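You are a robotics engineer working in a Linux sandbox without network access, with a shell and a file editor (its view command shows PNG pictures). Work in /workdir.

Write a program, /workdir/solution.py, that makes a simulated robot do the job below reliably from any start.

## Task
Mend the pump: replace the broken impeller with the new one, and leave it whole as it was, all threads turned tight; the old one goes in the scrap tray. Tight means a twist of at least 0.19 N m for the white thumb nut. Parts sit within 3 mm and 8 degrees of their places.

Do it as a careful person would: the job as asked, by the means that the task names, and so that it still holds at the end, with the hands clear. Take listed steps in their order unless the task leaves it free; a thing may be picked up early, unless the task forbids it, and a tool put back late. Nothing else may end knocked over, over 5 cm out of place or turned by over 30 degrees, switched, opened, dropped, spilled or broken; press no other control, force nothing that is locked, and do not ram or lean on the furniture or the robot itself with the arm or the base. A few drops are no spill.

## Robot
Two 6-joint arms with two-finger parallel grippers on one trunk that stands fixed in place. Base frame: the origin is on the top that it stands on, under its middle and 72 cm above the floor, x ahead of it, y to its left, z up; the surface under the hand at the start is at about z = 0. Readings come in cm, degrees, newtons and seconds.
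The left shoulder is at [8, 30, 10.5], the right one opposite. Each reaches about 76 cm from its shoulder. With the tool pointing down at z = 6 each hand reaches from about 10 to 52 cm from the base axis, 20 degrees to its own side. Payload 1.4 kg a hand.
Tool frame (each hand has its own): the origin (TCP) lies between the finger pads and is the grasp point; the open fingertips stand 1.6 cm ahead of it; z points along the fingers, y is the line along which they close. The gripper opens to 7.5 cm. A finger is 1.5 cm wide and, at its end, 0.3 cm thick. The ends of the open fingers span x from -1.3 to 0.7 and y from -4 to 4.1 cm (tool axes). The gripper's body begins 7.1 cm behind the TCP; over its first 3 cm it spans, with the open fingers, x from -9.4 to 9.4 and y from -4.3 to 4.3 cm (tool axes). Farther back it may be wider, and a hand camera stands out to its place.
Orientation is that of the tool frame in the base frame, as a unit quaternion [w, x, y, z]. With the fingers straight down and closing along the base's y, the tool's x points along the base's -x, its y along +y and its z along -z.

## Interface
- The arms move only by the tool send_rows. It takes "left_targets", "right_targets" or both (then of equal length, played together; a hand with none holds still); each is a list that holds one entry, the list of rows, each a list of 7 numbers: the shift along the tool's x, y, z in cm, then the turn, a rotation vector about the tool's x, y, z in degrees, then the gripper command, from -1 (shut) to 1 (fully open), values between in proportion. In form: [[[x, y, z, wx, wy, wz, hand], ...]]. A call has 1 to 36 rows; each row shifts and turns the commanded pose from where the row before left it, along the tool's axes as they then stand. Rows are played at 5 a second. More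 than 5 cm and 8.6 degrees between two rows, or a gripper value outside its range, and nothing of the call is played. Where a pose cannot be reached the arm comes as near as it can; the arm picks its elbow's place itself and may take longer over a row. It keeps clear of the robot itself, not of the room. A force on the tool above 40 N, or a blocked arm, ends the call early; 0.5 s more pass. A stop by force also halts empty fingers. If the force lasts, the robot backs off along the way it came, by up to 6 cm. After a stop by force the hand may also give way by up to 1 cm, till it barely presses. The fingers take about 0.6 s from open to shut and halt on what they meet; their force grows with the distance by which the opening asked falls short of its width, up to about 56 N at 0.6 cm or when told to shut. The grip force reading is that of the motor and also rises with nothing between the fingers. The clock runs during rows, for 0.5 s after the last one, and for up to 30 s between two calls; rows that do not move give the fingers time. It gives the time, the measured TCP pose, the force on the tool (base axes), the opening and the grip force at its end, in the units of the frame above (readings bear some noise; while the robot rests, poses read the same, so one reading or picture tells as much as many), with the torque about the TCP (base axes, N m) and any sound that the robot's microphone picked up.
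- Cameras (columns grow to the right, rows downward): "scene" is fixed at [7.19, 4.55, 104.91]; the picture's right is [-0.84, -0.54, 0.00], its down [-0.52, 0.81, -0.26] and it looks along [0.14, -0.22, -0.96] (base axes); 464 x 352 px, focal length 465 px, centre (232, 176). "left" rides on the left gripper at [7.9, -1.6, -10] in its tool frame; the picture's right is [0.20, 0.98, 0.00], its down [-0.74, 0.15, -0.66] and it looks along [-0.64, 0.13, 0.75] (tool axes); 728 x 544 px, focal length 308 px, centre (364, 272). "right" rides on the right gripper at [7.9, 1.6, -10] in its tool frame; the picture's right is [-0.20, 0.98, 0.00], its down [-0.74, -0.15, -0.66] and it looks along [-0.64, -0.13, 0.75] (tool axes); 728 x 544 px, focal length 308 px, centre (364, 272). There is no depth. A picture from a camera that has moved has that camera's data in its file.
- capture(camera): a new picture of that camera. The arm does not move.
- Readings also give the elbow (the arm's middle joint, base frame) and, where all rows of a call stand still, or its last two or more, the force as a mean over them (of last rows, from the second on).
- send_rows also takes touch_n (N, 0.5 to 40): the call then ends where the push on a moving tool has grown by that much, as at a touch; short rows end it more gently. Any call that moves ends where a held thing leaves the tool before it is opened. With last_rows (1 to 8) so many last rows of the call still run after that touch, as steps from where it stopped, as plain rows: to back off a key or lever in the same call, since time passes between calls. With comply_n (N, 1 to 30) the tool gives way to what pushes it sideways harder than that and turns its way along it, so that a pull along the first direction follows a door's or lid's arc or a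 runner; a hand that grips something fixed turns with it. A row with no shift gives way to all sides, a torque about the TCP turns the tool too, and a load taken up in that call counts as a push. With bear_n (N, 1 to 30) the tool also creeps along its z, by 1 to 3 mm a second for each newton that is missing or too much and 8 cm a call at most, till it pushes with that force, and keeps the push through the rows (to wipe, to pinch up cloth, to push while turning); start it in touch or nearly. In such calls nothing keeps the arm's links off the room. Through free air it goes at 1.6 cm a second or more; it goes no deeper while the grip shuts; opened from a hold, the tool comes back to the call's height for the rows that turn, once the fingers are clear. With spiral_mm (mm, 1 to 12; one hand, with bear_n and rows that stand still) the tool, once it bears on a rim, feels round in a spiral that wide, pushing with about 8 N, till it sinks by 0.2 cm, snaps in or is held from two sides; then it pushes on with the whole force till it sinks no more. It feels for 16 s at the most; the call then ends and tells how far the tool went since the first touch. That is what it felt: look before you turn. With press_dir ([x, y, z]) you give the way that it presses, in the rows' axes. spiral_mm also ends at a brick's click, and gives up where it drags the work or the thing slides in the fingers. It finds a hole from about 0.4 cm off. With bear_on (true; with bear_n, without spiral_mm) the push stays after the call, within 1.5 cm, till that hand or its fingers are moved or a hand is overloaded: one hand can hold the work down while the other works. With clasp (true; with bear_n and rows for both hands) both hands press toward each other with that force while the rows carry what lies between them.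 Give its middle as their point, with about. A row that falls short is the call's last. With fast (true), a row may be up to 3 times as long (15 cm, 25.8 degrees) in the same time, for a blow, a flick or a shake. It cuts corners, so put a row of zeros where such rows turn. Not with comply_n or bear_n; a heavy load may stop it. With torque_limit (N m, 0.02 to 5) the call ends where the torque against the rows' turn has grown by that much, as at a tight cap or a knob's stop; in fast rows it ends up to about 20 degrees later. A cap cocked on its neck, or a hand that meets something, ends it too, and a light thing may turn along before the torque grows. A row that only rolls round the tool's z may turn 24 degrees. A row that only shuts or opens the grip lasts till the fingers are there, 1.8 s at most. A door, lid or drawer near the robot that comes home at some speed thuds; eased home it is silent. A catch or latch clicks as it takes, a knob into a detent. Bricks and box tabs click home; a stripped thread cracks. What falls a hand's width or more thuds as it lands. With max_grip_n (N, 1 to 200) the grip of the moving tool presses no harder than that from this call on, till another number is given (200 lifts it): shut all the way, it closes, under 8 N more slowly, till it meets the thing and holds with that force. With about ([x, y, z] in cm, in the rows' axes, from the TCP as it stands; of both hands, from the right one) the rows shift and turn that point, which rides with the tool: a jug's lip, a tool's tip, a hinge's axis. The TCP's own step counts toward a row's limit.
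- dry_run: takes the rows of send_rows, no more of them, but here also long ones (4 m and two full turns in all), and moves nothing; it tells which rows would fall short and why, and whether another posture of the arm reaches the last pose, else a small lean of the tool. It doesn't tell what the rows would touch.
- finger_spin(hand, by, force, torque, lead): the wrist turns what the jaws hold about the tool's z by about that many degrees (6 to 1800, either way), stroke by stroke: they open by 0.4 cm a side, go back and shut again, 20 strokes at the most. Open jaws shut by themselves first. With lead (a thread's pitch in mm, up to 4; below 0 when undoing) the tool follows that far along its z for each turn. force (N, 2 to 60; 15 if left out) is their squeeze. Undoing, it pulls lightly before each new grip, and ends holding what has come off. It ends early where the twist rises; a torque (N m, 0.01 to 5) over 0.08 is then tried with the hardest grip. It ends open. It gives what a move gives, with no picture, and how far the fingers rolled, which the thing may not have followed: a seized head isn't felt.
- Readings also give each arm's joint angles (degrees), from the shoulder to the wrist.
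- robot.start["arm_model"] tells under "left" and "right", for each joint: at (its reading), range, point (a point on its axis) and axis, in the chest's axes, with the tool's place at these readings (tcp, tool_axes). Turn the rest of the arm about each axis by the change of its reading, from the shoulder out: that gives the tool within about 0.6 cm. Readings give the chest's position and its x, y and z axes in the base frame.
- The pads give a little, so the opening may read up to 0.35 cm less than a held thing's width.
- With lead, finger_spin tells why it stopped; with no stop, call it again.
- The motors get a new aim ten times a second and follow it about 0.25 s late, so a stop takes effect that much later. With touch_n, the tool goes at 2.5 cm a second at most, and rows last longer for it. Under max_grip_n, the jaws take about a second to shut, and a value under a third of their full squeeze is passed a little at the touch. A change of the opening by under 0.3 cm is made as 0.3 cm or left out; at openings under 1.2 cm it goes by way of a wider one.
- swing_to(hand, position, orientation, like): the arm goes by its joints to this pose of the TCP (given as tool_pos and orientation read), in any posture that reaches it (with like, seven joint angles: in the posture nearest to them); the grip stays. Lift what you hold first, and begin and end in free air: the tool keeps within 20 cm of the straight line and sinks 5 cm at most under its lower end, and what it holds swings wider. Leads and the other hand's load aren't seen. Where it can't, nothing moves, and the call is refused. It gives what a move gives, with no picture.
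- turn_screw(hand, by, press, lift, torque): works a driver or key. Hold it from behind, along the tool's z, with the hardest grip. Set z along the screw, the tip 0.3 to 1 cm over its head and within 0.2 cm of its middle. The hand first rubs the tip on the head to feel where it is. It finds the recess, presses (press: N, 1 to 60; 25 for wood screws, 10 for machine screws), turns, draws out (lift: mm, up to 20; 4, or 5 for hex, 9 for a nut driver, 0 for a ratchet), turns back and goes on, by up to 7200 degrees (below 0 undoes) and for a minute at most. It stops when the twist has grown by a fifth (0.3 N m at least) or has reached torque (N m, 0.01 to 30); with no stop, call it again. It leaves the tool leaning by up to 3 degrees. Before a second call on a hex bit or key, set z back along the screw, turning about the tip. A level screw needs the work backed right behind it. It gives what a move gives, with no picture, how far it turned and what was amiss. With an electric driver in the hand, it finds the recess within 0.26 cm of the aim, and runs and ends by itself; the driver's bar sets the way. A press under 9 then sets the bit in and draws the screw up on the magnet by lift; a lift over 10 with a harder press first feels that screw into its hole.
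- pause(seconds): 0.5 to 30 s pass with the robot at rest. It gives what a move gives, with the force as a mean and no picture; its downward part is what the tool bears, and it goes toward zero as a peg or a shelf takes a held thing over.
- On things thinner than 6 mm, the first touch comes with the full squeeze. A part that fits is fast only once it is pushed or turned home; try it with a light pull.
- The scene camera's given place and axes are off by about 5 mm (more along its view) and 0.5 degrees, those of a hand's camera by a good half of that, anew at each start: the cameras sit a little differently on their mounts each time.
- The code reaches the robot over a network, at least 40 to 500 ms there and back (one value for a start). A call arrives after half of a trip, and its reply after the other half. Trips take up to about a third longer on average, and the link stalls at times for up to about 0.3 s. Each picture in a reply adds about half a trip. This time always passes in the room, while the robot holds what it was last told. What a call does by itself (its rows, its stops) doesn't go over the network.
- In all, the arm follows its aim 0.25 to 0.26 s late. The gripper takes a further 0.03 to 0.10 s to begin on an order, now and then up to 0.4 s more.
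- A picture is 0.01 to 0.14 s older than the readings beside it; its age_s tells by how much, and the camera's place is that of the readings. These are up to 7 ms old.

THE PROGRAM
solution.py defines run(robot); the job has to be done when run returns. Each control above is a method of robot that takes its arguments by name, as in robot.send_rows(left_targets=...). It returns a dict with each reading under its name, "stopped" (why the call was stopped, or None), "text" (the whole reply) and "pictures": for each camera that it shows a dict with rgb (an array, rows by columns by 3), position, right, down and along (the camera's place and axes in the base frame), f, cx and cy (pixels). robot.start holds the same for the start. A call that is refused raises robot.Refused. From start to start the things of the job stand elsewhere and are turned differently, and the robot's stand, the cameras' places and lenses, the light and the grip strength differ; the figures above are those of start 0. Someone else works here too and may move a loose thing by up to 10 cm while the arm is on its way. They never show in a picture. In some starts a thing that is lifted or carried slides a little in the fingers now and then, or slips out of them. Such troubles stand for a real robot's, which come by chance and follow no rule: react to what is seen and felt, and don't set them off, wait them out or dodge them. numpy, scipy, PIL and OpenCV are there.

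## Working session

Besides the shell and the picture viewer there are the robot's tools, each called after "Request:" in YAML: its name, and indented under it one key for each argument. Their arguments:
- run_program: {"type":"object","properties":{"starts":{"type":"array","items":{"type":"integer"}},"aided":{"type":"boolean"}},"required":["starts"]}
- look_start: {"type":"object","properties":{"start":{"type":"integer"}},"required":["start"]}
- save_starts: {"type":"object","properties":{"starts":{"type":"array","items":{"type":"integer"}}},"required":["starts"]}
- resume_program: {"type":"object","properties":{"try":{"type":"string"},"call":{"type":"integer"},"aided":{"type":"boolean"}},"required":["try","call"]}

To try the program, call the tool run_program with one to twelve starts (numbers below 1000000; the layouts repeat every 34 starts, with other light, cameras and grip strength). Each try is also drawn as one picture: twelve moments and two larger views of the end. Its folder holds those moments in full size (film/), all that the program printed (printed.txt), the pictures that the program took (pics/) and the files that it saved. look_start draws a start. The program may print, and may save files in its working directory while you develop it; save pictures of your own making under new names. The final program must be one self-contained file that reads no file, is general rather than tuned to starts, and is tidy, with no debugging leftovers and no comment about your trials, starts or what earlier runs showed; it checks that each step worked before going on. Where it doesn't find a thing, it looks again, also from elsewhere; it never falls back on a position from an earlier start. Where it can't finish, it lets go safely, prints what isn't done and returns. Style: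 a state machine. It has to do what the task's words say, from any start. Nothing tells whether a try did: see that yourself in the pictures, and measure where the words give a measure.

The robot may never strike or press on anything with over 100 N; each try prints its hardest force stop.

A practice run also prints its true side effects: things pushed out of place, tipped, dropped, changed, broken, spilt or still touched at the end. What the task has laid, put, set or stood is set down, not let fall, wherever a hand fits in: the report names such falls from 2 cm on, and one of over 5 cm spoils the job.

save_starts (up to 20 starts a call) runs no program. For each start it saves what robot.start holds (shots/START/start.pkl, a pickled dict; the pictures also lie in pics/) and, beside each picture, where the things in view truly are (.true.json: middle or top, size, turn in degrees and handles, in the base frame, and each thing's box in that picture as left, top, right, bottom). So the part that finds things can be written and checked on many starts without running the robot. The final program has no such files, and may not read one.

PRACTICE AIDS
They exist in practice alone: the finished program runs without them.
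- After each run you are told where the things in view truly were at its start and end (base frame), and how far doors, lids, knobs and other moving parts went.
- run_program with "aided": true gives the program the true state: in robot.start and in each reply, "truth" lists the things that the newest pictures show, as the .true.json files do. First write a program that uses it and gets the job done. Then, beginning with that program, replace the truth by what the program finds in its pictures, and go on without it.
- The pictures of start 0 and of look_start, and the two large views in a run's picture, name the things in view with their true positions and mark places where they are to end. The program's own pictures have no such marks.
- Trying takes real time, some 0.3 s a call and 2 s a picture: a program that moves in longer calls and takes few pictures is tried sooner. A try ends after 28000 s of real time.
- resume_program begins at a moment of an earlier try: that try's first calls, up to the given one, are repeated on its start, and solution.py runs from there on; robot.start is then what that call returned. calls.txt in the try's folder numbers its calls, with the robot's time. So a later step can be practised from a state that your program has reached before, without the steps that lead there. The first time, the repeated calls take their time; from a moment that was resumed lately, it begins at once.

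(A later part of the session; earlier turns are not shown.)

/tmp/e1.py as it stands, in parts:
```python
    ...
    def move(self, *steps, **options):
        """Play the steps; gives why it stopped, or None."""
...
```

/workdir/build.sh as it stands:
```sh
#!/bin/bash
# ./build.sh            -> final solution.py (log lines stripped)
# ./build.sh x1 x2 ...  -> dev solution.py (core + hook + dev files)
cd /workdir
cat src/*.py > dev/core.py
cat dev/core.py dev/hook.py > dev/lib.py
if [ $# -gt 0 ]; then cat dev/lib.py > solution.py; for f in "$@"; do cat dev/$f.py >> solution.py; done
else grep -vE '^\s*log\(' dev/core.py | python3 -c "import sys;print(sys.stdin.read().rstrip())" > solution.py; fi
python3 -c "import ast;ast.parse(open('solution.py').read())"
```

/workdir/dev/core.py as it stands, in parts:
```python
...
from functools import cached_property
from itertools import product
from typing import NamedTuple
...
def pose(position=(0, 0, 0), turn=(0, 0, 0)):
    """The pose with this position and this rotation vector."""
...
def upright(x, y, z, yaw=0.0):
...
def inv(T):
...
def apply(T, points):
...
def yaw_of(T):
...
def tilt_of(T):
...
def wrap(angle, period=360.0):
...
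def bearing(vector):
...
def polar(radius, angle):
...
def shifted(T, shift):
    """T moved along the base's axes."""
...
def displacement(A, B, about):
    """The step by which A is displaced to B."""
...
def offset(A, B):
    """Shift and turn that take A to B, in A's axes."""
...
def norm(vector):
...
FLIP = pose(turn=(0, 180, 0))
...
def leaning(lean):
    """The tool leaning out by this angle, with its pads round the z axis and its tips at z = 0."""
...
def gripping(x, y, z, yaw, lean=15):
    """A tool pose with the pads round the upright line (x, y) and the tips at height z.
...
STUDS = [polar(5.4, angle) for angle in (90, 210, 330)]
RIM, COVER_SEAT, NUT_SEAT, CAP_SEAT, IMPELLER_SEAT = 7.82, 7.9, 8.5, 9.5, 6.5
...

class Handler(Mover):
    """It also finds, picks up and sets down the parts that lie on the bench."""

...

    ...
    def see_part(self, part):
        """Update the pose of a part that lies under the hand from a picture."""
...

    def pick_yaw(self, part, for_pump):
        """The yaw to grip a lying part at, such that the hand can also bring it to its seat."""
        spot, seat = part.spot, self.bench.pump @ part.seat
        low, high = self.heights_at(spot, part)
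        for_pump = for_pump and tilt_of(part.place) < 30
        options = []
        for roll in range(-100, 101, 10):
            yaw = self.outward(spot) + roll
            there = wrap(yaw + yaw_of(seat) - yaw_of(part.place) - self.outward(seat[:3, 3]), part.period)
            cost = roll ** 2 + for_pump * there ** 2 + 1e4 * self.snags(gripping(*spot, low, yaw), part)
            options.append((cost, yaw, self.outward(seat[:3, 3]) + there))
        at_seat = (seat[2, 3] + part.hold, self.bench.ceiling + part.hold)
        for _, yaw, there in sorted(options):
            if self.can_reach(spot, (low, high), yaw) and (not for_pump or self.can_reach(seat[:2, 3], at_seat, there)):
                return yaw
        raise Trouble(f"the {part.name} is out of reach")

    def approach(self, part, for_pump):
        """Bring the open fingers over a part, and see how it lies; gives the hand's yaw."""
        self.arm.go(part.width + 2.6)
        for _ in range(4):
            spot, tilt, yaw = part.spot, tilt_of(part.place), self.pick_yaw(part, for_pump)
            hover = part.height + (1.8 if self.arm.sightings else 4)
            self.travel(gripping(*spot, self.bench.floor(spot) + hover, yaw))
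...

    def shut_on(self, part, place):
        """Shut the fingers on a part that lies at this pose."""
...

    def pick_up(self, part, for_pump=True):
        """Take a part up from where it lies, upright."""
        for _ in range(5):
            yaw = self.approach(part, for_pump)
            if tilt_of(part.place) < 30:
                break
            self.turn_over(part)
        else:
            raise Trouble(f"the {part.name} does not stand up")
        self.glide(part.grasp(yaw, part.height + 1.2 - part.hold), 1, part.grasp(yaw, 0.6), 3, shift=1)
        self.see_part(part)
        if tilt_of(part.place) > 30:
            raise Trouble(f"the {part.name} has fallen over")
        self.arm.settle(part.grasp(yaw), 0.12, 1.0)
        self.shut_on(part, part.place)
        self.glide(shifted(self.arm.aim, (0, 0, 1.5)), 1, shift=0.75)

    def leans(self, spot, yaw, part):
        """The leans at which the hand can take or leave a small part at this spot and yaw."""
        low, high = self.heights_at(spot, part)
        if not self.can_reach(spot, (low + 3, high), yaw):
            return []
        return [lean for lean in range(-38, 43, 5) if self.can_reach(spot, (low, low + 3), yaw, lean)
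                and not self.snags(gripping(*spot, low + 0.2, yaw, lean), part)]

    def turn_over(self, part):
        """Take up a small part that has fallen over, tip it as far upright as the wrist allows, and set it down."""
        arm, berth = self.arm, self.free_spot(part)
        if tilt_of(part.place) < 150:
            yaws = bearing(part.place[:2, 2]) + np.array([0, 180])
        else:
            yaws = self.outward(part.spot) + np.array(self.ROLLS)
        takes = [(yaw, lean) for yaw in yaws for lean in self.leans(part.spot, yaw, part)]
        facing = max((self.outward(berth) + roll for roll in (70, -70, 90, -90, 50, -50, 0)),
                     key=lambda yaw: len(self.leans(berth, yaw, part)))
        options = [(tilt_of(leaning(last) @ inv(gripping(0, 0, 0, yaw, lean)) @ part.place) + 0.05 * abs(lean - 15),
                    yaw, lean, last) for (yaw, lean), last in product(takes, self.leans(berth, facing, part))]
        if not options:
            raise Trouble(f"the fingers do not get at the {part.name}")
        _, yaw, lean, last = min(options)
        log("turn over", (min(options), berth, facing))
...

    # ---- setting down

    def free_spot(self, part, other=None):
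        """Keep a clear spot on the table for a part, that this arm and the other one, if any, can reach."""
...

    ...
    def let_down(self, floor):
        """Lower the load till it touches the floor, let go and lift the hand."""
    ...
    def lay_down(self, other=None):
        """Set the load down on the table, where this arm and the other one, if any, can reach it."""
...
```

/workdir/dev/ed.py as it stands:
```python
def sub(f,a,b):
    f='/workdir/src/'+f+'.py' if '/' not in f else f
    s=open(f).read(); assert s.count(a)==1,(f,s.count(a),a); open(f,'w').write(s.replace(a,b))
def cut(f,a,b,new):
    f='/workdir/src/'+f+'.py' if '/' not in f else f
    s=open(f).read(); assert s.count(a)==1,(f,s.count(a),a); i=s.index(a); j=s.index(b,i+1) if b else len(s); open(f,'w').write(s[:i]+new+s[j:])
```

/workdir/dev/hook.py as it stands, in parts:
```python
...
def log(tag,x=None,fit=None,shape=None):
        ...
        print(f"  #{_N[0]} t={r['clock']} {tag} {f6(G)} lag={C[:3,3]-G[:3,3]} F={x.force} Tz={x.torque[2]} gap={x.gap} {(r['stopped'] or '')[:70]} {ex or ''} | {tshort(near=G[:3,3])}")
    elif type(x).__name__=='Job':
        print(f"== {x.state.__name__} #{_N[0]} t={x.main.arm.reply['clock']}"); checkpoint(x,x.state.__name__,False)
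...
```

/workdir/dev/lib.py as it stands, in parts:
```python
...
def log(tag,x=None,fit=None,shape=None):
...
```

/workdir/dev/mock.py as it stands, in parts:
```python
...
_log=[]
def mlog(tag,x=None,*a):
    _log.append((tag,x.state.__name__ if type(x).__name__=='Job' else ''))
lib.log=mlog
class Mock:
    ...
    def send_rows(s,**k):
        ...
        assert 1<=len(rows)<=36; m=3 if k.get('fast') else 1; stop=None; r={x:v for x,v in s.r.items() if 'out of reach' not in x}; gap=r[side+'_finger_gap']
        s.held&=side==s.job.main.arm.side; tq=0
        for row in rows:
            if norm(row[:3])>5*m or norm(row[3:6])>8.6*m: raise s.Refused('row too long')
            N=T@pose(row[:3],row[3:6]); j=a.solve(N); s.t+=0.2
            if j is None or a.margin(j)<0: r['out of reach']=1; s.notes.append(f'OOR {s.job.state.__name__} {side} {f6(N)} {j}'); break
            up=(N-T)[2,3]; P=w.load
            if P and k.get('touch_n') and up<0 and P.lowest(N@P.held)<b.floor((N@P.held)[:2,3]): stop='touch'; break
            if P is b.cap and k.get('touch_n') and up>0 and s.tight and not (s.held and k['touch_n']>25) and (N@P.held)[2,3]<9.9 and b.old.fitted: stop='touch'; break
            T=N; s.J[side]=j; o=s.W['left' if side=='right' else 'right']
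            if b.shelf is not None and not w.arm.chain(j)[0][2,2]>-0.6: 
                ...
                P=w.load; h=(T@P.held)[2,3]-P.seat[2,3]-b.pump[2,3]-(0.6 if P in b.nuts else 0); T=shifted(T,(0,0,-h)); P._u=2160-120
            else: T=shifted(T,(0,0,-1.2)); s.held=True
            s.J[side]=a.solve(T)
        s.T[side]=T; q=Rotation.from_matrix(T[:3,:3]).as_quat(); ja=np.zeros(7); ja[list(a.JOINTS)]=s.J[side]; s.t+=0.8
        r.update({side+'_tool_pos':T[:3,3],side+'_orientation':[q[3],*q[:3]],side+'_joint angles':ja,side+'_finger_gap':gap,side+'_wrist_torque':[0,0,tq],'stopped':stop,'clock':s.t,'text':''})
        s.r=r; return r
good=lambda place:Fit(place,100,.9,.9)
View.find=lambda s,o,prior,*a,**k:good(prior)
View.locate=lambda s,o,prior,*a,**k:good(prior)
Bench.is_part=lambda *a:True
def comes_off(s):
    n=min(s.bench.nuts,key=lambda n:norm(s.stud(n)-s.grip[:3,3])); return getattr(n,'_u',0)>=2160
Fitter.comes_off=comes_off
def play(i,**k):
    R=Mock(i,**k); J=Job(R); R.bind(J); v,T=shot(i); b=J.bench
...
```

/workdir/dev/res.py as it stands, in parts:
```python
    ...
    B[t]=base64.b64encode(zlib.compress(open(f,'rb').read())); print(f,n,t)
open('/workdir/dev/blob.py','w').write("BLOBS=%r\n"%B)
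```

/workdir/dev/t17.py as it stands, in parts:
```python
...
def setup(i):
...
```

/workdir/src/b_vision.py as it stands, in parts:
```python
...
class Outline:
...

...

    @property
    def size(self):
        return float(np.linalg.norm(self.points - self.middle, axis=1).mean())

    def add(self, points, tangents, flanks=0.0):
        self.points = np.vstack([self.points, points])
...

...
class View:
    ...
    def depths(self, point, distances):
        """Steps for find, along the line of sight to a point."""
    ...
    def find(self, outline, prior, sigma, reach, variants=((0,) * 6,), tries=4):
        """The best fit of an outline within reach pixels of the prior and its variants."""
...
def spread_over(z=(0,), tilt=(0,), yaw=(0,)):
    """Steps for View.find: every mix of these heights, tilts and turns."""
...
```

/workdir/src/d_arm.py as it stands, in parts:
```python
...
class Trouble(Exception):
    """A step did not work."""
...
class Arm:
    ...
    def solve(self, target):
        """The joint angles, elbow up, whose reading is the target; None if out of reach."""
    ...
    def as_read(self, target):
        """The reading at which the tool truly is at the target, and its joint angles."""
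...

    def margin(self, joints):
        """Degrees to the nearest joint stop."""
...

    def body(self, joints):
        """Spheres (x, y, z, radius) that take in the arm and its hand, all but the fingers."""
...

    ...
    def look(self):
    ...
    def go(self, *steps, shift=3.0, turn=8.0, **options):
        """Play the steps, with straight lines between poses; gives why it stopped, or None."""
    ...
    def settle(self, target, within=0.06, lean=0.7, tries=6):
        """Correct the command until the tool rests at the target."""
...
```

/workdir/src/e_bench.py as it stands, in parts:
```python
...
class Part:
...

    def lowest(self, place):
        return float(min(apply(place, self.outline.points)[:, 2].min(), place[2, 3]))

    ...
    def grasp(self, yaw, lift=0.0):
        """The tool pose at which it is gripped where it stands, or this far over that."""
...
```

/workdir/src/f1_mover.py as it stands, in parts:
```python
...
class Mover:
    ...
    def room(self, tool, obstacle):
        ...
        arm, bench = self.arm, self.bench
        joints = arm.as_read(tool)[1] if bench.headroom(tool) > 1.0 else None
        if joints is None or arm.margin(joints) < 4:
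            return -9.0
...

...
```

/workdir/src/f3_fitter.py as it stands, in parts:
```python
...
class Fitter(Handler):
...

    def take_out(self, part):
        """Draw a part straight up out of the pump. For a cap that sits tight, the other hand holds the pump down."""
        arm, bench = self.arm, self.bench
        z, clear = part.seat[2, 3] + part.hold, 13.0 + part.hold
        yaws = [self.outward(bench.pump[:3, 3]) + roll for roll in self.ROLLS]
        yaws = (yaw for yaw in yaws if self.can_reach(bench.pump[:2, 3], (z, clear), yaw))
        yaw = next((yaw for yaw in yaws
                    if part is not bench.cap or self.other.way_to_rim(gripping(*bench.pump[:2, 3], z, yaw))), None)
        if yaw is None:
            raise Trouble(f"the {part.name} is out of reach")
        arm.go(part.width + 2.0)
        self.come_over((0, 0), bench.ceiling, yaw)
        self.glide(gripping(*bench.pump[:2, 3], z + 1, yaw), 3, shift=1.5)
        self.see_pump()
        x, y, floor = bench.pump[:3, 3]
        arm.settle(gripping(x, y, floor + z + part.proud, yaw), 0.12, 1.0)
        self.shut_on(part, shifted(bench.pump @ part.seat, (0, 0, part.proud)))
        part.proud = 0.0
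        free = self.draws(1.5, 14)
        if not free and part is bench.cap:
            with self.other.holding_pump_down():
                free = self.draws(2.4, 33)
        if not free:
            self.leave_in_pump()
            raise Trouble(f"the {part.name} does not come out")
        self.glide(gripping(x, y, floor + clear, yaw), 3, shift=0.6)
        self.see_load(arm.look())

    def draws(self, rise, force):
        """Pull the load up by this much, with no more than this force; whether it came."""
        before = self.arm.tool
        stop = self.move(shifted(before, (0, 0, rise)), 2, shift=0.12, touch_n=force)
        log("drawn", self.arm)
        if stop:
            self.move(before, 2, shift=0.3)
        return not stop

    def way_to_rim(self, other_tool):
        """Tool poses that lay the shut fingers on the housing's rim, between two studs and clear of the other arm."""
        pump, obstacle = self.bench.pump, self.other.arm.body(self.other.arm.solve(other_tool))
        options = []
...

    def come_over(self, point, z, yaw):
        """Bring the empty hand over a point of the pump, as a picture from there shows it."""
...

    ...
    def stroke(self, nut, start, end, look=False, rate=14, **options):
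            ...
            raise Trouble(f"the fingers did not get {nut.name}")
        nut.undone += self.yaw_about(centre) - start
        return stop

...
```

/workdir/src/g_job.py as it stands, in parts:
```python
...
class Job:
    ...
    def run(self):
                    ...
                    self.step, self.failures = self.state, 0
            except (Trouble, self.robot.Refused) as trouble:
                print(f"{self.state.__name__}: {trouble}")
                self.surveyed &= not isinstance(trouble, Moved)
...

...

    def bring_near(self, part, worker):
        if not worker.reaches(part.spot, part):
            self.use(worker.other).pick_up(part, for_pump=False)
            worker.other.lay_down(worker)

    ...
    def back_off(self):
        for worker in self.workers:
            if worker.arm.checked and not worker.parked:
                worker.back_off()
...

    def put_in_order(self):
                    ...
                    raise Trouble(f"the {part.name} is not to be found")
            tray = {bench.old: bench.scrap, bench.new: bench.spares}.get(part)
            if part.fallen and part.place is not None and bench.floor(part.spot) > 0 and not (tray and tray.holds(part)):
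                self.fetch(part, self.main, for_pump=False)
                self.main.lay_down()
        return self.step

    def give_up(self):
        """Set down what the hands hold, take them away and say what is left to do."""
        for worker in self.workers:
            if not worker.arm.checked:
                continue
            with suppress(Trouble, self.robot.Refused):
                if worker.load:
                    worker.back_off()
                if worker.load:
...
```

```bash
cd /workdir; cat > /tmp/e2.py <<'EOF'
import sys; sys.path.insert(0,'/workdir/dev')
from ed import *
cut('f3_fitter','''    def take_out(self''','''    def come_over''','''    def take_out(self, part):
        """Draw a part straight up out of the pump. For a cap that sits tight, the other hand holds the pump down."""
        arm, bench = self.arm, self.bench
        z, clear = part.seat[2, 3] + part.hold, 13.0 + part.hold
        yaws = [self.outward(bench.pump[:3, 3]) + roll for roll in self.ROLLS]
        yaws = [yaw for yaw in yaws if self.can_reach(bench.pump[:2, 3], (z, clear), yaw)]
        if not yaws:
            raise Trouble(f"the {part.name} is out of reach")
        roomy = (yaw for yaw in yaws if self.other.way_to_rim(gripping(*bench.pump[:2, 3], z, yaw)))
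        yaw = next(roomy, yaws[0]) if part is bench.cap else yaws[0]
        arm.go(part.width + 2.0)
        self.come_over((0, 0), bench.ceiling, yaw)
        self.glide(gripping(*bench.pump[:2, 3], z + 1, yaw), 3, shift=1.5)
        self.see_pump()
        x, y, floor = bench.pump[:3, 3]
        arm.settle(gripping(x, y, floor + z + part.proud, yaw), 0.12, 1.0)
        self.shut_on(part, shifted(bench.pump @ part.seat, (0, 0, part.proud)))
        part.proud = 0.0
        free = self.draws(0.35)
        if not free and part is bench.cap:
            with self.other.holding_pump_down():
                free = self.draws(0.7)
        if not free:
            self.leave_in_pump()
            raise Trouble(f"the {part.name} does not come out")
        self.glide(gripping(x, y, floor + clear, yaw), 3, shift=0.6)
        self.see_load(arm.look())

    def draws(self, give):
        """Pull the load up, a little harder each time; whether it came free before the pump gave by this much."""
        arm, before = self.arm, self.arm.tool
        for lift in np.arange(0.7, 2.1, 0.15):
            stop = self.move(shifted(before, (0, 0, lift)), 2, shift=0.25)
            went, pull = (arm.tool - before)[:3, 3], -arm.force[2]
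            log("drawn", arm)
            if pull < 9 and went[2] > 0.4:
                return True
            if stop or pull > 32 or (pull > 9 and norm(went) > give):
                break
        self.move(before, 2, shift=0.3)
        return False

    def bearing_down(self, tool):
        """The commands, ever deeper, by which the tool bears down from this pose without shoving forward."""
        step = np.array([*polar(-0.35, bearing(tool[:2, 2])), -0.7])
        commands = (shifted(tool, k * step) for k in range(1, 9))
        return list(takewhile(lambda command: self.arm.attains(command, 1) is not None, commands))

    def way_to_rim(self, other_tool):
        """Tool poses that lay the shut fingers on the housing's rim, between two studs and clear of the other arm."""
        pump, obstacle = self.bench.pump, self.other.arm.body(self.other.arm.solve(other_tool))
        options = []
        for turn, lean, roll in product(range(-50, 51, 10), (55, 64, 73), (-90, -72, 72, 90)):
            yaw = self.outward(pump[:3, 3]) + turn
            tips = shifted(upright(*polar(-2.8, yaw), RIM, yaw), pump[:3, 3]) @ pose(turn=(0, -lean, 0))
            tool = tips @ FLIP @ pose((0, 0, -1.6), (0, 0, roll))
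            aside = min(norm(apply(inv(pump) @ tool, (-1.2, 0, -1.4))[:2] - stud) for stud in STUDS)
            if aside > 2.3 and (room := self.room(tool, obstacle)) > 1.5:
                depth = min(len(self.bearing_down(tool)), 6)
                options.append((min(room, 3.5) + 2 * min(aside, 3.5) + abs(roll) / 90 + depth, tool))
        for _, tool in sorted(options, key=lambda option: -option[0]):
            back = tool @ pose((0, 0, -8))
            outlook = shifted(back, (0, 0, max(17.5 - (back @ self.arm.mount)[2, 3], 1.2)))
            way = [*self.curve(self.folded_pose(self.widest), outlook), shifted(tool @ pose((0, 0, -3)), (0, 0, 1.2))]
            if all(self.room(step, obstacle) > 1.5 for step in way[::-1]):
                return [*way, tool]
        return None

    def misreading(self):
        """What takes true poses at the pump to those that this arm reads, by a look at the pump from the side."""
        view, pump, shape = self.arm.look(), self.bench.pump, self.bench.pump_outline()
        steps = [depth + turn for depth in view.depths(apply(pump, shape.middle), range(-3, 4))
                 for turn in spread_over(tilt=range(-9, 10, 3), yaw=range(-8, 9, 4))]
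        fit = view.find(shape, pump, (3, 3, 3, 8, 8, 8), 110, steps, 20)
        log("aside", view, fit)
        log("  off by", displacement(pump, fit.place, shape.middle))
        if fit.score < 0.5 or norm(displacement(pump, fit.place, shape.middle)[:3]) > 6:
            raise Trouble(f"the {self.arm.side} camera does not find the pump's rim")
        return fit.place @ inv(pump)

    @contextmanager
    def holding_pump_down(self):
        """Press on the housing's rim with the shut fingers, while the other hand pulls."""
        arm, way = self.arm, self.way_to_rim(self.other.arm.read)
        if way is None:
            raise Trouble("there is no room to hold the pump down")
        self.swing_folded(self.widest)
        *way, near, rim = way
        try:
            self.glide(0.0, *way, 4, turn=14)
            error = self.misreading()
            way += [error @ near, shifted(error @ rim, (0, 0, 1.2))]
            self.glide(*way[-2:], 2, shift=1.5)
            for command in self.bearing_down(error @ rim):
                self.glide(command, 2, shift=0.5)
                log("holding", (offset(error @ rim, arm.tool), arm.force))
                if (error @ rim - arm.tool)[2, 3] > 1.8:
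                    raise Trouble("the fingers have missed the pump's rim")
                if arm.force[2] > 13:
                    break
            yield
        finally:
            reached = np.argmin([norm((arm.tool - tool)[:3, 3]) for tool in way])
            self.glide(way[reached], 2, shift=1)
            self.glide(*way[reached::-1], self.folded_pose(self.widest), 7.5, turn=14)
            self.park()

''')
sub('a_geometry','from itertools import product','from itertools import product, takewhile')
cut('d_arm','''    def margin(self''','''    def body''','''    def attains(self, target, margin):
        """The joint angles at a true pose; None unless they keep this far from their stops."""
        joints = self.as_read(target)[1]
        if joints is None or np.minimum(joints - self.limits[:, 0], self.limits[:, 1] - joints).min() < margin:
            return None
        return joints

''')
sub('f1_mover','''        joints = arm.as_read(tool)[1] if bench.headroom(tool) > 1.0 else None
        if joints is None or arm.margin(joints) < 4:''','''        joints = arm.attains(tool, 4) if bench.headroom(tool) > 1.0 else None
        if joints is None:''')
EOF
python3 /tmp/e2.py; ./build.sh xa; cat dev/t17.py | head -30; cat > dev/t28.py <<'EOF'
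from t17 import *
import sys
rng=np.random.default_rng(0)
for i in range(int(sys.argv[1]),34,2):
    J=setup(i); b=J.bench; m,h=J.main,J.helper; P0=b.pump; t=time.time(); o=f'{i} {m.arm.side[0]} {P0[:2,3].round(0)}'
    for k in range(4):
        b.pump=P0@upright(*rng.normal(0,1.0*(k>0),2),0,rng.normal(0,6*(k>0))); P=b.pump[:2,3]
        for roll in m.ROLLS:
            yaw=m.outward(P)+roll
            if not m.can_reach(P,(9.8,13.3),yaw): continue
            tool=gripping(*P,9.8,yaw); way=h.way_to_rim(tool)
            if way:
                T=way[-1]; ob=m.arm.body(m.arm.solve(tool))
                o+=f' | {roll:3d} t{wrap(bearing(T[:2,2])-h.outward(P)):3.0f} l{180-tilt_of(T):.0f} r{h.room(T,ob):.1f} d{len(h.bearing_down(T))}'; break
        else: o+=' | NONE'
    print(o,f'{time.time()-t:.0f}s',flush=True)
EOF
(python3 dev/t28.py 0 > /tmp/a0 & python3 dev/t28.py 1 > /tmp/a1; wait); sort -n /tmp/a0 /tmp/a1
```

```text
from t16 import *
import time,sys
def setup(i):
    r=mk(i); v,T=shot(i); J=Job(r); b=J.bench
    b.pump=T['drain pump body']; b.leaflet=T['pump leaflet']@upright(0,0,0,90)@upright(-9.65,0,0); b.spares.place=T['blue spares tray']; b.scrap.place=T['scrap tray']
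    b.new.place=b.spares.place@pose((0,0,.4)); b.place_shelf()
    for w in J.workers: w.waiting=w.arm.body(w.arm.solve(w.folded_pose(w.rest_azimuth)))
    J.main,J.helper=sorted(J.workers,key=lambda w:norm(b.pump[:2,3]-w.arm.base))
    return J
if __name__=='__main__':
  for i in range(34):
    J=setup(i); b=J.bench; m,h=J.main,J.helper; L=J.workers[1]
    t=time.time(); o=f"{i} {m.arm.side} shelf{b.shelf[:2].round(0)} az{L.outward(L.high_pose()[:3,3]):.0f}/{L.rest_azimuth:.0f}"
    try:
        if not m.reaches(b.new.spot,b.new):
            b.new.berth=m.free_spot(b.new,h); o+=f" relay{b.new.berth} hy{wrap(h.pick_yaw(b.new,False)-h.outward(b.new.place[:3,3])):.0f}"; b.new.place=upright(*b.new.berth,0)
        if J.scrap_spot(m) is None: b.old.berth=m.free_spot(b.old,h); o+=f" oldrelay{b.old.berth} {J.scrap_spot(h)}"
        for p in (b.cover,*b.nuts,b.cap): p.berth=m.free_spot(p); o+=f" {p.berth}"
        o+=' swings '+str([int(round(m.swing(n)[2]-m.swing(n)[0])) for n in b.nuts])
    except Trouble as e: o+=' TROUBLE '+str(e)
    print(o,f'{time.time()-t:.1f}s')
0 r [ 22. -16.] |   0 t  0 l73 r3.8 d8 |   0 t  0 l73 r3.8 d8 |   0 t-10 l73 r3.7 d8 |   0 t  0 l73 r3.7 d8 6s
1 r [18. -6.] |   0 t-40 l73 r3.7 d8 |   0 t-40 l73 r3.7 d8 |   0 t-50 l73 r3.8 d8 |   0 t-40 l73 r3.8 d8 4s
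2 l [15.  2.] |   0 t 40 l73 r3.6 d8 |   0 t 30 l73 r3.8 d8 |   0 t 40 l73 r3.8 d8 |   0 t 40 l73 r3.6 d8 3s
3 r [27. -7.] |   0 t-50 l73 r3.4 d8 |   0 t-50 l73 r3.5 d8 |   0 t-40 l73 r3.4 d8 |   0 t-50 l73 r3.5 d8 4s
4 r [ 23. -14.] |   0 t  0 l73 r3.8 d8 |   0 t  0 l73 r3.8 d8 |   0 t  0 l73 r3.8 d8 |   0 t  0 l73 r3.8 d8 5s
5 r [18. -5.] |   0 t-50 l73 r3.6 d8 |   0 t-50 l73 r3.6 d8 |   0 t-50 l73 r3.6 d8 |   0 t-50 l73 r3.7 d8 3s
6 r [20. -4.] |   0 t-20 l73 r3.4 d8 |   0 t-10 l73 r3.4 d8 |   0 t-10 l73 r3.4 d8 |   0 t 10 l73 r3.4 d6 4s
7 r [ 30. -14.] |   0 t  0 l73 r3.5 d8 |   0 t  0 l73 r3.8 d8 |   0 t  0 l73 r3.4 d8 |   0 t  0 l73 r3.2 d8 3s
8 l [24. 20.] |   0 t  0 l73 r3.9 d8 |   0 t  0 l73 r3.9 d8 |   0 t  0 l73 r3.9 d8 |   0 t  0 l73 r4.0 d8 7s
9 r [19. -4.] |   0 t-50 l73 r3.8 d8 |   0 t-50 l73 r3.8 d8 |   0 t-50 l73 r3.8 d8 |   0 t-50 l73 r3.6 d8 2s
10 r [26. -8.] |   0 t-10 l73 r3.6 d8 |   0 t-10 l73 r3.6 d8 |   0 t-10 l73 r3.7 d8 |   0 t  0 l73 r3.7 d7 6s
11 r [ 24. -13.] |   0 t 10 l73 r3.9 d8 |   0 t 10 l73 r3.8 d8 |   0 t 10 l73 r3.5 d8 |   0 t 10 l73 r3.9 d8 4s
12 r [ 32. -15.] |   0 t  0 l73 r3.0 d8 |   0 t 10 l73 r2.3 d8 |   0 t  0 l73 r2.7 d8 |   0 t  0 l73 r3.1 d8 3s
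13 r [ 27. -12.] |   0 t-20 l73 r3.5 d8 |   0 t-10 l73 r3.7 d8 |   0 t-20 l73 r3.6 d8 |   0 t-20 l73 r3.5 d8 4s
14 r [25. -7.] |   0 t-10 l73 r3.5 d8 |   0 t-10 l73 r3.5 d8 |   0 t-10 l73 r3.6 d8 |   0 t-10 l73 r3.5 d8 5s
15 r [ 29. -15.] |   0 t 10 l73 r2.7 d8 |   0 t-20 l73 r3.7 d8 |   0 t 10 l73 r2.4 d8 |   0 t-20 l73 r3.4 d8 3s
16 r [ 30. -12.] |   0 t  0 l73 r3.6 d8 |   0 t  0 l73 r3.5 d8 |   0 t  0 l73 r3.8 d8 |   0 t  0 l73 r3.7 d8 3s
17 l [35. 19.] |   0 t 20 l73 r3.9 d8 |   0 t 20 l73 r3.7 d8 |   0 t 20 l73 r3.9 d8 |   0 t 20 l73 r3.8 d8 5s
18 r [32. -6.] |   0 t-20 l73 r3.7 d8 |   0 t-20 l73 r3.7 d8 |   0 t-20 l73 r3.7 d8 |   0 t-20 l73 r3.8 d8 5s
19 r [ 23. -17.] |   0 t  0 l73 r3.9 d8 |   0 t  0 l73 r3.9 d8 |   0 t  0 l73 r3.9 d8 |   0 t  0 l73 r3.9 d8 5s
20 r [21. -8.] |   0 t  0 l73 r3.5 d7 |   0 t  0 l73 r3.5 d6 |   0 t  0 l73 r3.6 d7 |   0 t 10 l73 r3.4 d8 4s
21 r [ 21. -12.] |   0 t  0 l73 r3.6 d8 |   0 t  0 l73 r3.7 d8 |   0 t  0 l73 r3.7 d8 |   0 t  0 l73 r3.6 d8 5s
22 r [18. -3.] |   0 t-20 l73 r3.4 d8 |   0 t-20 l73 r3.3 d8 |   0 t-40 l73 r3.8 d8 |   0 t-20 l73 r3.3 d8 3s
23 r [ 22. -10.] |   0 t  0 l73 r3.6 d8 |   0 t-10 l73 r3.5 d8 |   0 t  0 l73 r3.5 d6 |   0 t  0 l73 r3.7 d8 5s
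24 r [31. -9.] |   0 t-50 l73 r3.4 d8 |   0 t-30 l73 r3.5 d8 |   0 t-50 l73 r3.4 d8 |   0 t-50 l73 r3.4 d8 4s
25 r [ 27. -13.] |   0 t-20 l73 r3.5 d8 |   0 t-20 l73 r3.5 d8 |   0 t-30 l73 r2.9 d8 |   0 t 10 l73 r3.3 d8 4s
26 l [16. 14.] |   0 t 10 l73 r2.7 d8 |   0 t 10 l73 r3.4 d8 |   0 t 20 l73 r3.3 d8 |   0 t 50 l73 r3.6 d8 4s
27 r [26. -8.] |   0 t-10 l73 r3.6 d8 |   0 t-10 l73 r3.5 d8 |   0 t-10 l73 r3.6 d8 |   0 t-10 l73 r3.6 d8 6s
28 r [25. -5.] |   0 t-10 l73 r3.5 d8 |   0 t-10 l73 r3.5 d8 |   0 t-10 l73 r3.5 d8 |   0 t-10 l73 r3.5 d8 6s
29 r [22. -5.] |   0 t-50 l73 r3.7 d8 |   0 t-50 l73 r3.6 d8 |   0 t-50 l73 r3.7 d8 |   0 t-50 l73 r3.8 d8 4s
30 l [30. 18.] |   0 t 10 l73 r3.8 d8 |   0 t 10 l73 r3.9 d8 |   0 t 10 l73 r3.6 d8 |   0 t  0 l73 r3.5 d8 6s
31 r [26. -4.] |   0 t-50 l73 r3.5 d8 |   0 t-50 l73 r3.5 d8 |   0 t-50 l73 r3.4 d8 |   0 t-50 l73 r3.5 d8 4s
32 r [ 19. -10.] |   0 t  0 l73 r3.2 d8 |   0 t-10 l73 r2.7 d8 |   0 t  0 l73 r3.2 d8 |   0 t  0 l73 r3.1 d7 3s
33 r [ 36. -16.] |   0 t-10 l73 r2.9 d8 |   0 t-20 l73 r2.2 d8 |  20 t 20 l73 r2.4 d8 |   0 t-10 l73 r3.3 d8 3s
```

```bash
cd /workdir; cat > /tmp/e3.py <<'EOF'
import sys; sys.path.insert(0,'/workdir/dev')
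from ed import *
sub('f3_fitter','''            reached = np.argmin([norm((arm.tool - tool)[:3, 3]) for tool in way])
            self.glide(way[reached], 2, shift=1)
            self.glide(*way[reached::-1], self.folded_pose(self.widest), 7.5, turn=14)
''','''            reached = np.argmin([norm((arm.tool - tool)[:3, 3]) for tool in (*way, rim)])
            first, *rest = way[max(reached - 1, 0)::-1]
            self.glide(first, 2, shift=1)
            self.glide(*rest, self.folded_pose(self.widest), 7.5, turn=14)
''')
sub('f3_fitter','''            way += [error @ near, shifted(error @ rim, (0, 0, 1.2))]
''','''            rim = error @ rim
            way += [error @ near, shifted(rim, (0, 0, 1.2))]
''')
sub('f3_fitter','self.bearing_down(error @ rim):','self.bearing_down(rim):')
sub('f3_fitter','(offset(error @ rim, arm.tool), arm.force)','(offset(rim, arm.tool), arm.force)')
sub('f3_fitter','if (error @ rim - arm.tool)','if (rim - arm.tool)')
cut('f2_handler','''    def pick_yaw(self''','''    def shut_on''','''    def pick_yaw(self, part, for_pump):
        """The yaw to grip a standing part at, such that the hand can also bring it to its seat; None if there is none."""
        spot, seat = part.spot, self.bench.pump @ part.seat
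        low, high = self.heights_at(spot, part)
        options = []
        for roll in range(-100, 101, 10):
            yaw = self.outward(spot) + roll
            there = wrap(yaw + yaw_of(seat) - yaw_of(part.place) - self.outward(seat[:3, 3]), part.period)
            cost = roll ** 2 + for_pump * there ** 2 + 1e4 * self.snags(gripping(*spot, low, yaw), part)
            options.append((cost, yaw, self.outward(seat[:3, 3]) + there))
        at_seat = (seat[2, 3] + part.hold, self.bench.ceiling + part.hold) if for_pump and part.period == 360 else ()
        return next((yaw for _, yaw, there in sorted(options)
                     if self.can_reach(spot, (low, high), yaw) and self.can_reach(seat[:2, 3], at_seat, there)), None)

    def approach(self, part, tool):
        """Bring the open hand to this pose and see how a part lies; whether that is much as it was taken to lie."""
        spot, place = part.spot, part.place
        self.arm.go(part.width + 2.6)
        self.travel(tool)
        self.see_part(part)
        return norm(part.spot - spot) < 2.5 and tilt_of(inv(place) @ part.place) < 15

''')
cut('f2_handler','''    def pick_up(self''','''    # ---- setting down''','''    def pick_up(self, part, for_pump=True):
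        """Take a part up from where it lies, upright."""
        for _ in range(12):
            yaw = self.pick_yaw(part, for_pump) if part.standing else None
            hover = self.bench.floor(part.spot) + part.height + (1.8 if self.arm.sightings else 4)
            if yaw is None:
                self.retrieve(part)
            elif self.approach(part, gripping(*part.spot, hover, yaw)):
                break
        else:
            raise Trouble(f"the {part.name} does not stand still and upright")
        self.glide(part.grasp(yaw, part.height + 1.2 - part.hold), 1, part.grasp(yaw, 0.6), 3, shift=1)
        self.see_part(part)
        if not part.standing:
            raise Trouble(f"the {part.name} has fallen over")
        self.arm.settle(part.grasp(yaw), 0.12, 1.0)
        self.shut_on(part, part.place)
        self.glide(shifted(self.arm.aim, (0, 0, 1.5)), 1, shift=0.75)

    def ways_to(self, spot, yaw, part):
        """The leans at which the hand can take or leave a part at this spot and yaw, each with a pose to come from."""
        low = self.heights_at(spot, part)[0]
        for start in (spot - polar(back, yaw) for back in (0, 4, 8, -4)):
            hover = max(self.bench.floor(start), self.bench.floor(spot)) + part.height + 2
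            if self.can_reach(start, (hover, self.heights_at(start, part)[1]), yaw):
                return [Way(yaw, lean, gripping(*start, hover, yaw), self.snags(gripping(*spot, low + 0.2, yaw, lean), part))
                        for lean in range(-38, 43, 5) if self.can_reach(spot, (low, hover), yaw, lean)]
        return []

    def takes(self, part):
        """The ways in which the hand can take a part as it lies."""
        if 30 < tilt_of(part.place) < 150:
            yaws = bearing(part.place[:2, 2]) + np.array([0, 180, -20, 20, 160, 200])
        else:
            yaws = self.outward(part.spot) + np.array(self.ROLLS)
        return [way for yaw in yaws for way in self.ways_to(part.spot, yaw, part)]

    def retrieve(self, part):
        """Take up a part that has fallen over or lies awkwardly, and set it down as upright as the wrist allows."""
        arm, berth = self.arm, self.free_spot(part)
        leaves = max((self.ways_to(berth, self.outward(berth) + roll, part) for roll in (70, -70, 90, -90, 50, -50, 0)),
                     key=lambda ways: sum(not way.snags for way in ways))

        def cost(ways):
            take, leave = ways
            tilt = tilt_of(leaning(leave.lean) @ inv(gripping(0, 0, 0, take.yaw, take.lean)) @ part.place)
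            return tilt + 0.05 * abs(take.lean - 15) + 30 * (take.snags + leave.snags)

        take, leave = min(product(self.takes(part), leaves), key=cost, default=(None, None))
        if take is None:
            raise Trouble(f"the fingers do not get at the {part.name}")
        log("retrieve", (take.yaw, take.lean, take.snags, leave.yaw, leave.lean, round(cost((take, leave))), berth))
        if not self.approach(part, take.start):
            return
        floor, (x, y, z) = self.bench.floor(part.spot), apply(part.place, (0, 0, part.hold + 0.6))
        z = max(z - 0.6, floor + 0.3)
        self.glide(take.at(x, y, floor + part.height + 1.7), 1, take.at(x, y, z + 0.3), 2, shift=1)
        arm.settle(take.at(x, y, z), 0.12, 1.0)
        self.shut_on(part, part.place)
        self.glide(take.at(x, y, floor + part.height + 2), take.start, 1, shift=1)
        self.travel(leave.start, 1)
        self.glide(leave.at(*berth, part.height + 1.7), 1, leave.at(*berth, part.hold + 1.7), 2, shift=1)
        self.let_down(0.0)
        self.glide(part.width + 2.6, leave.start, 1)
        part.fallen, part.period = True, 30 if part.small else part.period

''')
sub('f2_handler','''class Handler(Mover):''','''class Way(NamedTuple):
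    """A way for the hand to a spot on the bench."""
    yaw: float
    lean: float
    start: np.ndarray  # a tool pose near the spot, at the usual lean
    snags: int

    def at(self, x, y, z):
        return gripping(x, y, z, self.yaw, self.lean)


class Handler(Mover):''')
sub('e_bench','''    def lowest(self, place):''','''    @property
    def standing(self):
        return tilt_of(self.place) < 30

    def lowest(self, place):''')
cut('g_job','''    def bring_near(self''','''            self.use(worker.other).pick_up''','''    def bring_near(self, part, worker):
        able = [w for w in self.workers if part.standing and w.reaches(part.spot, part)]
        if worker not in able and (able or not worker.takes(part)):
''')
sub('g_job','''            if worker.arm.checked and not worker.parked:''','''            if worker.arm.checked and not worker.folded:''')
sub('g_job','''            tray = {bench.old''','''            if part in bench.nuts and part.fallen and part.standing and norm((bench.pump @ part.seat)[:2, 3] - part.spot) < 0.6:
                part.fitted, part.undone, part.place, part.fallen = True, Fitter.THREAD, None, False
            tray = {bench.old''')
sub('g_job','''            except (Trouble, self.robot.Refused) as trouble:
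''','''            except Exception as trouble:
                log("TRACE", trouble)
''')
sub('g_job','''            with suppress(Trouble, self.robot.Refused):
                if worker.load:
                    worker.back_off()''','''            with suppress(Exception):
                if worker.load:
                    worker.back_off()''')
sub('g_job','''            with suppress(Trouble, self.robot.Refused):
''','''            with suppress(Exception):
''')
sub('/workdir/dev/hook.py','''    elif type(x).__name__=='Job':''','''    elif isinstance(x,Exception):
        if not isinstance(x,Trouble):
            import traceback; print('BUG',traceback.format_exc())
    elif type(x).__name__=='Job':''')
EOF
python3 /tmp/e3.py; ./build.sh xa; cat dev/t16.py | head -20; grep -n "fallen" src/*.py | cut -c1-170
```

```text
from t10 import *
class R: Refused=type("Refused",(Exception,),{})
def mk(i):
    r=R(); r.start=pickle.load(open(f'shots/{i}/start.pkl','rb')); return r
if __name__=='__main__':
  a=Arm(mk(0),'left'); print(a.limits.T)
  for i in (0,3,7,18,11,2):
    a=Arm(mk(i),'left'); v,T=shot(i); print(i,a.joints,'leaf',T['pump leaflet'][:2,3],'blue',T['blue spares tray'][:2,3]); print(a.chain(a.joints)[2].round(1).tolist(),a.read[:3,3])
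  for r,z in ((16,2),(22,2),(22,13.5),(30,2),(30,13.5),(40,2),(40,13)):
    j=a.solve(gripping(6+r,30,z,0)); print(r,z,j,a.margin(gripping(6+r,30,z,0)),a.chain(j)[2][:,[0,2]].round(1).tolist())
  for i in range(34):
    v,T=shot(i); a=Arm(mk(i),'left'); L=T['pump leaflet'][:2,3]; B=T['blue spares tray'][:2,3];P=T['drain pump body'][:2,3];S=T['scrap tray'][:2,3]
    print(i,'L',L,'B',B,'P',P,'S',S,'mean',(L+B+P+S)/4,a.read[:3,3].round(0),a.joints[:4].round(0))
src/e_bench.py:25:        self.fallen = False   # it may lie there any way up
src/f1_mover.py:64:            part.lost = part.fallen = True
src/f2_handler.py:38:        if not bench.is_part(view, part, fit) or (part.fallen and part.small):
src/f2_handler.py:42:            part.lost = part.fallen = True
src/f2_handler.py:120:        part.place, part.fitted, part.fallen, part.gripped, self.load = None, False, False, part.held, part
src/f2_handler.py:136:            raise Trouble(f"the {part.name} has fallen over")
src/f2_handler.py:160:        """Take up a part that has fallen over or lies awkwardly, and set it down as upright as the wrist allows."""
src/f2_handler.py:186:        part.fallen, part.period = True, 30 if part.small else part.period
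src/f2_handler.py:242:            part.fallen = True
src/g_job.py:223:            if part in bench.nuts and part.fallen and part.standing and norm((bench.pump @ part.seat)[:2, 3] - part.spot) < 0.6:
src/g_job.py:224:                part.fitted, part.undone, part.place, part.fallen = True, Fitter.THREAD, None, False
src/g_job.py:226:            if part.fallen and part.place is not None and bench.floor(part.spot) > 0 and not (tray and tray.holds(part)):
```

```bash
cd /workdir; cat > /tmp/e4.py <<'EOF'
import sys; sys.path.insert(0,'/workdir/dev')
from ed import *
sub('g_job','''            if part in bench.nuts and part.fallen and part.standing and norm((bench.pump @ part.seat)[:2, 3] - part.spot) < 0.6:
                part.fitted, part.undone, part.place, part.fallen = True, Fitter.THREAD, None, False
            tray = {bench.old: bench.scrap, bench.new: bench.spares}.get(part)
            if part.fallen and part.place is not None and bench.floor(part.spot) > 0 and not (tray and tray.holds(part)):
                self.fetch(part, self.main, for_pump=False)
                self.main.lay_down()
''','''            tray = {bench.old: bench.scrap, bench.new: bench.spares}.get(part)
            if not part.fallen or bench.floor(part.spot) == 0 or (tray and tray.holds(part)):
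                continue
            if part in bench.nuts and part.standing and norm((bench.pump @ part.seat)[:2, 3] - part.spot) < 0.6:
                part.fitted, part.undone, part.place, part.fallen = True, Fitter.THREAD, None, False
                self.use(self.main).unscrew(part)
            else:
                self.fetch(part, self.main, for_pump=False)
            self.main.lay_down()
''')
sub('f3_fitter','''        nut.undone += self.yaw_about(centre) - start
''','''        nut.undone = max(nut.undone + self.yaw_about(centre) - start, 0.0)
''')
M='/workdir/dev/mock.py'
sub(M,"if j is None or a.margin(j)<0:","if j is None or np.minimum(j-a.limits[:,0],a.limits[:,1]-j).min()<0:")
sub(M,"""            if P is b.cap and k.get('touch_n') and up>0 and s.tight and not (s.held and k['touch_n']>25) and (N@P.held)[2,3]<9.9 and b.old.fitted: stop='touch'; break
""","")
sub(M,"        s.held&=side==s.job.main.arm.side; tq=0\n","        tq=0; F=np.zeros(3)\n")
sub(M,"""            else: T=shifted(T,(0,0,-1.2)); s.held=True
            s.J[side]=a.solve(T)
        s.T[side]=T; q=""","""            s.J[side]=a.solve(T)
        s.T[side]=T
        if k.get('bear_n'): s.T[side]=shifted(T,(0,0,-k['bear_n']/26))
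        if w.load is b.cap and s.tight:
            lift=(T@b.cap.held)[2,3]-9.5
            if s.held and lift*26>24: s.tight=False
            else: F[2]=-min(26*lift,19.5+s.held*9); T=shifted(T,(0,0,F[2]/26))
        if w.folded and b.pump is not None:
            tip=apply(T,(0,0,1.6)); depth=RIM-tip[2] if norm(tip[:2]-b.pump[:2,3])<9 else 0
            if depth>0: F[2]=3.5*depth; T=shifted(T,(0,0,depth))
            s.held=F[2]>10
        r[side+'_force']=F; q=""")
sub(M,"    _log.append(","    if isinstance(x,Exception) and not isinstance(x,Trouble): traceback.print_exc()\n    _log.append(")
EOF
python3 /tmp/e4.py; ./build.sh xa; (python3 dev/mock.py $(seq 0 2 33) > /tmp/a0 2>&1 & python3 dev/mock.py $(seq 1 2 33) > /tmp/a1 2>&1; wait); sort -n /tmp/a0 /tmp/a1 | cut -c1-330
```

```text
0 sim 991s calls 397 cpu 21s apart 2.3 shelf 3.0 The pump is mended. |  [] 
1 sim 1072s calls 434 cpu 22s apart 2.6 shelf 1.9 The pump is mended. |  [] ['use', 'park', 'stand_by', 'glide', '(30.14 24.12 14.50 | 0.6 0.3 -0.5)', 10]
2 sim 1123s calls 467 cpu 29s apart 2.6 shelf 3.3 The pump is mended. |  [] 
3 sim 1054s calls 420 cpu 21s apart 2.3 shelf 2.1 The pump is mended. |  [] ['use', 'park', 'stand_by', 'glide', '(30.10 24.06 14.50 | 0.7 0.3 -0.6)', 9]
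4 sim 1019s calls 409 cpu 24s apart 2.6 shelf 4.2 The pump is mended. |  [] 
5 sim 1087s calls 437 cpu 22s apart 2.6 shelf 2.1 The pump is mended. |  [] ['use', 'park', 'stand_by', 'glide', '(30.09 24.14 14.50 | 0.5 0.2 -0.3)', 10]
6 sim 1078s calls 436 cpu 22s apart 2.3 shelf 1.2 The pump is mended. |  [] ['use', 'park', 'stand_by', 'glide', '(30.16 24.13 14.50 | 0.6 0.5 -0.5)', 10]
7 sim 994s calls 395 cpu 19s apart 2.4 shelf 3.0 The pump is mended. |  [] 
8 sim 1014s calls 409 cpu 30s apart 3.3 shelf 2.7 The pump is mended. |  [] 
9 sim 1075s calls 431 cpu 21s apart 2.8 shelf 0.7 The pump is mended. |  [] ['use', 'park', 'stand_by', 'glide', '(30.08 24.12 14.50 | 0.5 0.2 -0.5)', 10]
10 sim 1058s calls 422 cpu 22s apart 2.4 shelf 1.0 The pump is mended. |  [] ['use', 'park', 'stand_by', 'glide', '(30.15 24.13 14.50 | 0.6 0.3 -0.5)', 9]
11 sim 987s calls 395 cpu 20s apart 2.2 shelf 2.2 The pump is mended. |  [] ['fit_in', 'bring', 'travel', 'glide', '(23.81 12.61 9.54 | -14.7 3.4 77.4)', 14]
12 sim 1052s calls 421 cpu 20s apart 2.6 shelf 2.2 The pump is mended. |  [] ['lay_down', 'hold_over', 'travel', 'glide', '(24.53 13.54 9.48 | -2.4 14.8 9.0)', 12]
13 sim 1051s calls 419 cpu 22s apart 2.5 shelf 2.7 The pump is mended. |  [] 
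14 sim 1056s calls 422 cpu 22s apart 2.5 shelf 2.2 The pump is mended. |  [] ['use', 'park', 'stand_by', 'glide', '(30.13 24.08 14.50 | 0.7 0.3 -0.6)', 9]
15 sim 1014s calls 407 cpu 22s apart 2.2 shelf 4.6 The pump is mended. |  [] 
16 sim 1058s calls 421 cpu 21s apart 3.2 shelf 2.4 The pump is mended. |  [] 
17 sim 1012s calls 407 cpu 27s apart 3.3 shelf 2.3 The pump is mended. |  [] 
18 sim 1072s calls 432 cpu 20s apart 2.8 shelf 3.7 The pump is mended. |  [] 
19 sim 1044s calls 419 cpu 21s apart 3.0 shelf 3.2 The pump is mended. |  [] 
20 sim 1055s calls 421 cpu 20s apart 2.5 shelf 3.5 The pump is mended. |  [] 
21 sim 1053s calls 420 cpu 20s apart 2.6 shelf 2.9 The pump is mended. |  [] 
22 sim 1088s calls 439 cpu 21s apart 2.3 shelf 2.1 The pump is mended. |  [] ['use', 'park', 'stand_by', 'glide', '(39.95 29.59 14.50 | 0.5 0.5 0.5)', 14]
23 sim 1051s calls 419 cpu 21s apart 2.4 shelf 3.2 The pump is mended. |  [] 
24 sim 1056s calls 422 cpu 20s apart 2.3 shelf 1.8 The pump is mended. |  [] ['use', 'park', 'stand_by', 'glide', '(30.10 24.15 14.50 | 0.5 0.3 -0.7)', 10]
25 sim 1041s calls 419 cpu 20s apart 2.5 shelf 3.2 The pump is mended. |  [] 
26 sim 1006s calls 407 cpu 28s apart 1.8 shelf 3.6 The pump is mended. |  [] 
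27 sim 1056s calls 420 cpu 22s apart 2.4 shelf 1.4 The pump is mended. |  [] ['use', 'park', 'stand_by', 'glide', '(30.10 24.17 14.50 | 0.5 0.3 -0.6)', 10]
28 sim 1062s calls 422 cpu 23s apart 2.5 shelf 2.5 The pump is mended. |  [] 
29 sim 1056s calls 420 cpu 21s apart 2.6 shelf 1.6 The pump is mended. |  [] ['use', 'park', 'stand_by', 'glide', '(30.07 24.14 14.50 | 0.6 0.2 -0.3)', 10]
30 sim 1009s calls 408 cpu 28s apart 3.3 shelf 2.9 The pump is mended. |  [] 
31 sim 1054s calls 420 cpu 21s apart 2.4 shelf 1.7 The pump is mended. |  [] ['use', 'park', 'stand_by', 'glide', '(30.11 24.19 14.50 | 0.5 0.3 -0.3)', 10]
32 sim 1056s calls 425 cpu 21s apart 2.4 shelf 2.3 The pump is mended. |  [] 
33 sim 997s calls 399 cpu 19s apart 2.1 shelf 2.9 The pump is mended. |  [] 
```

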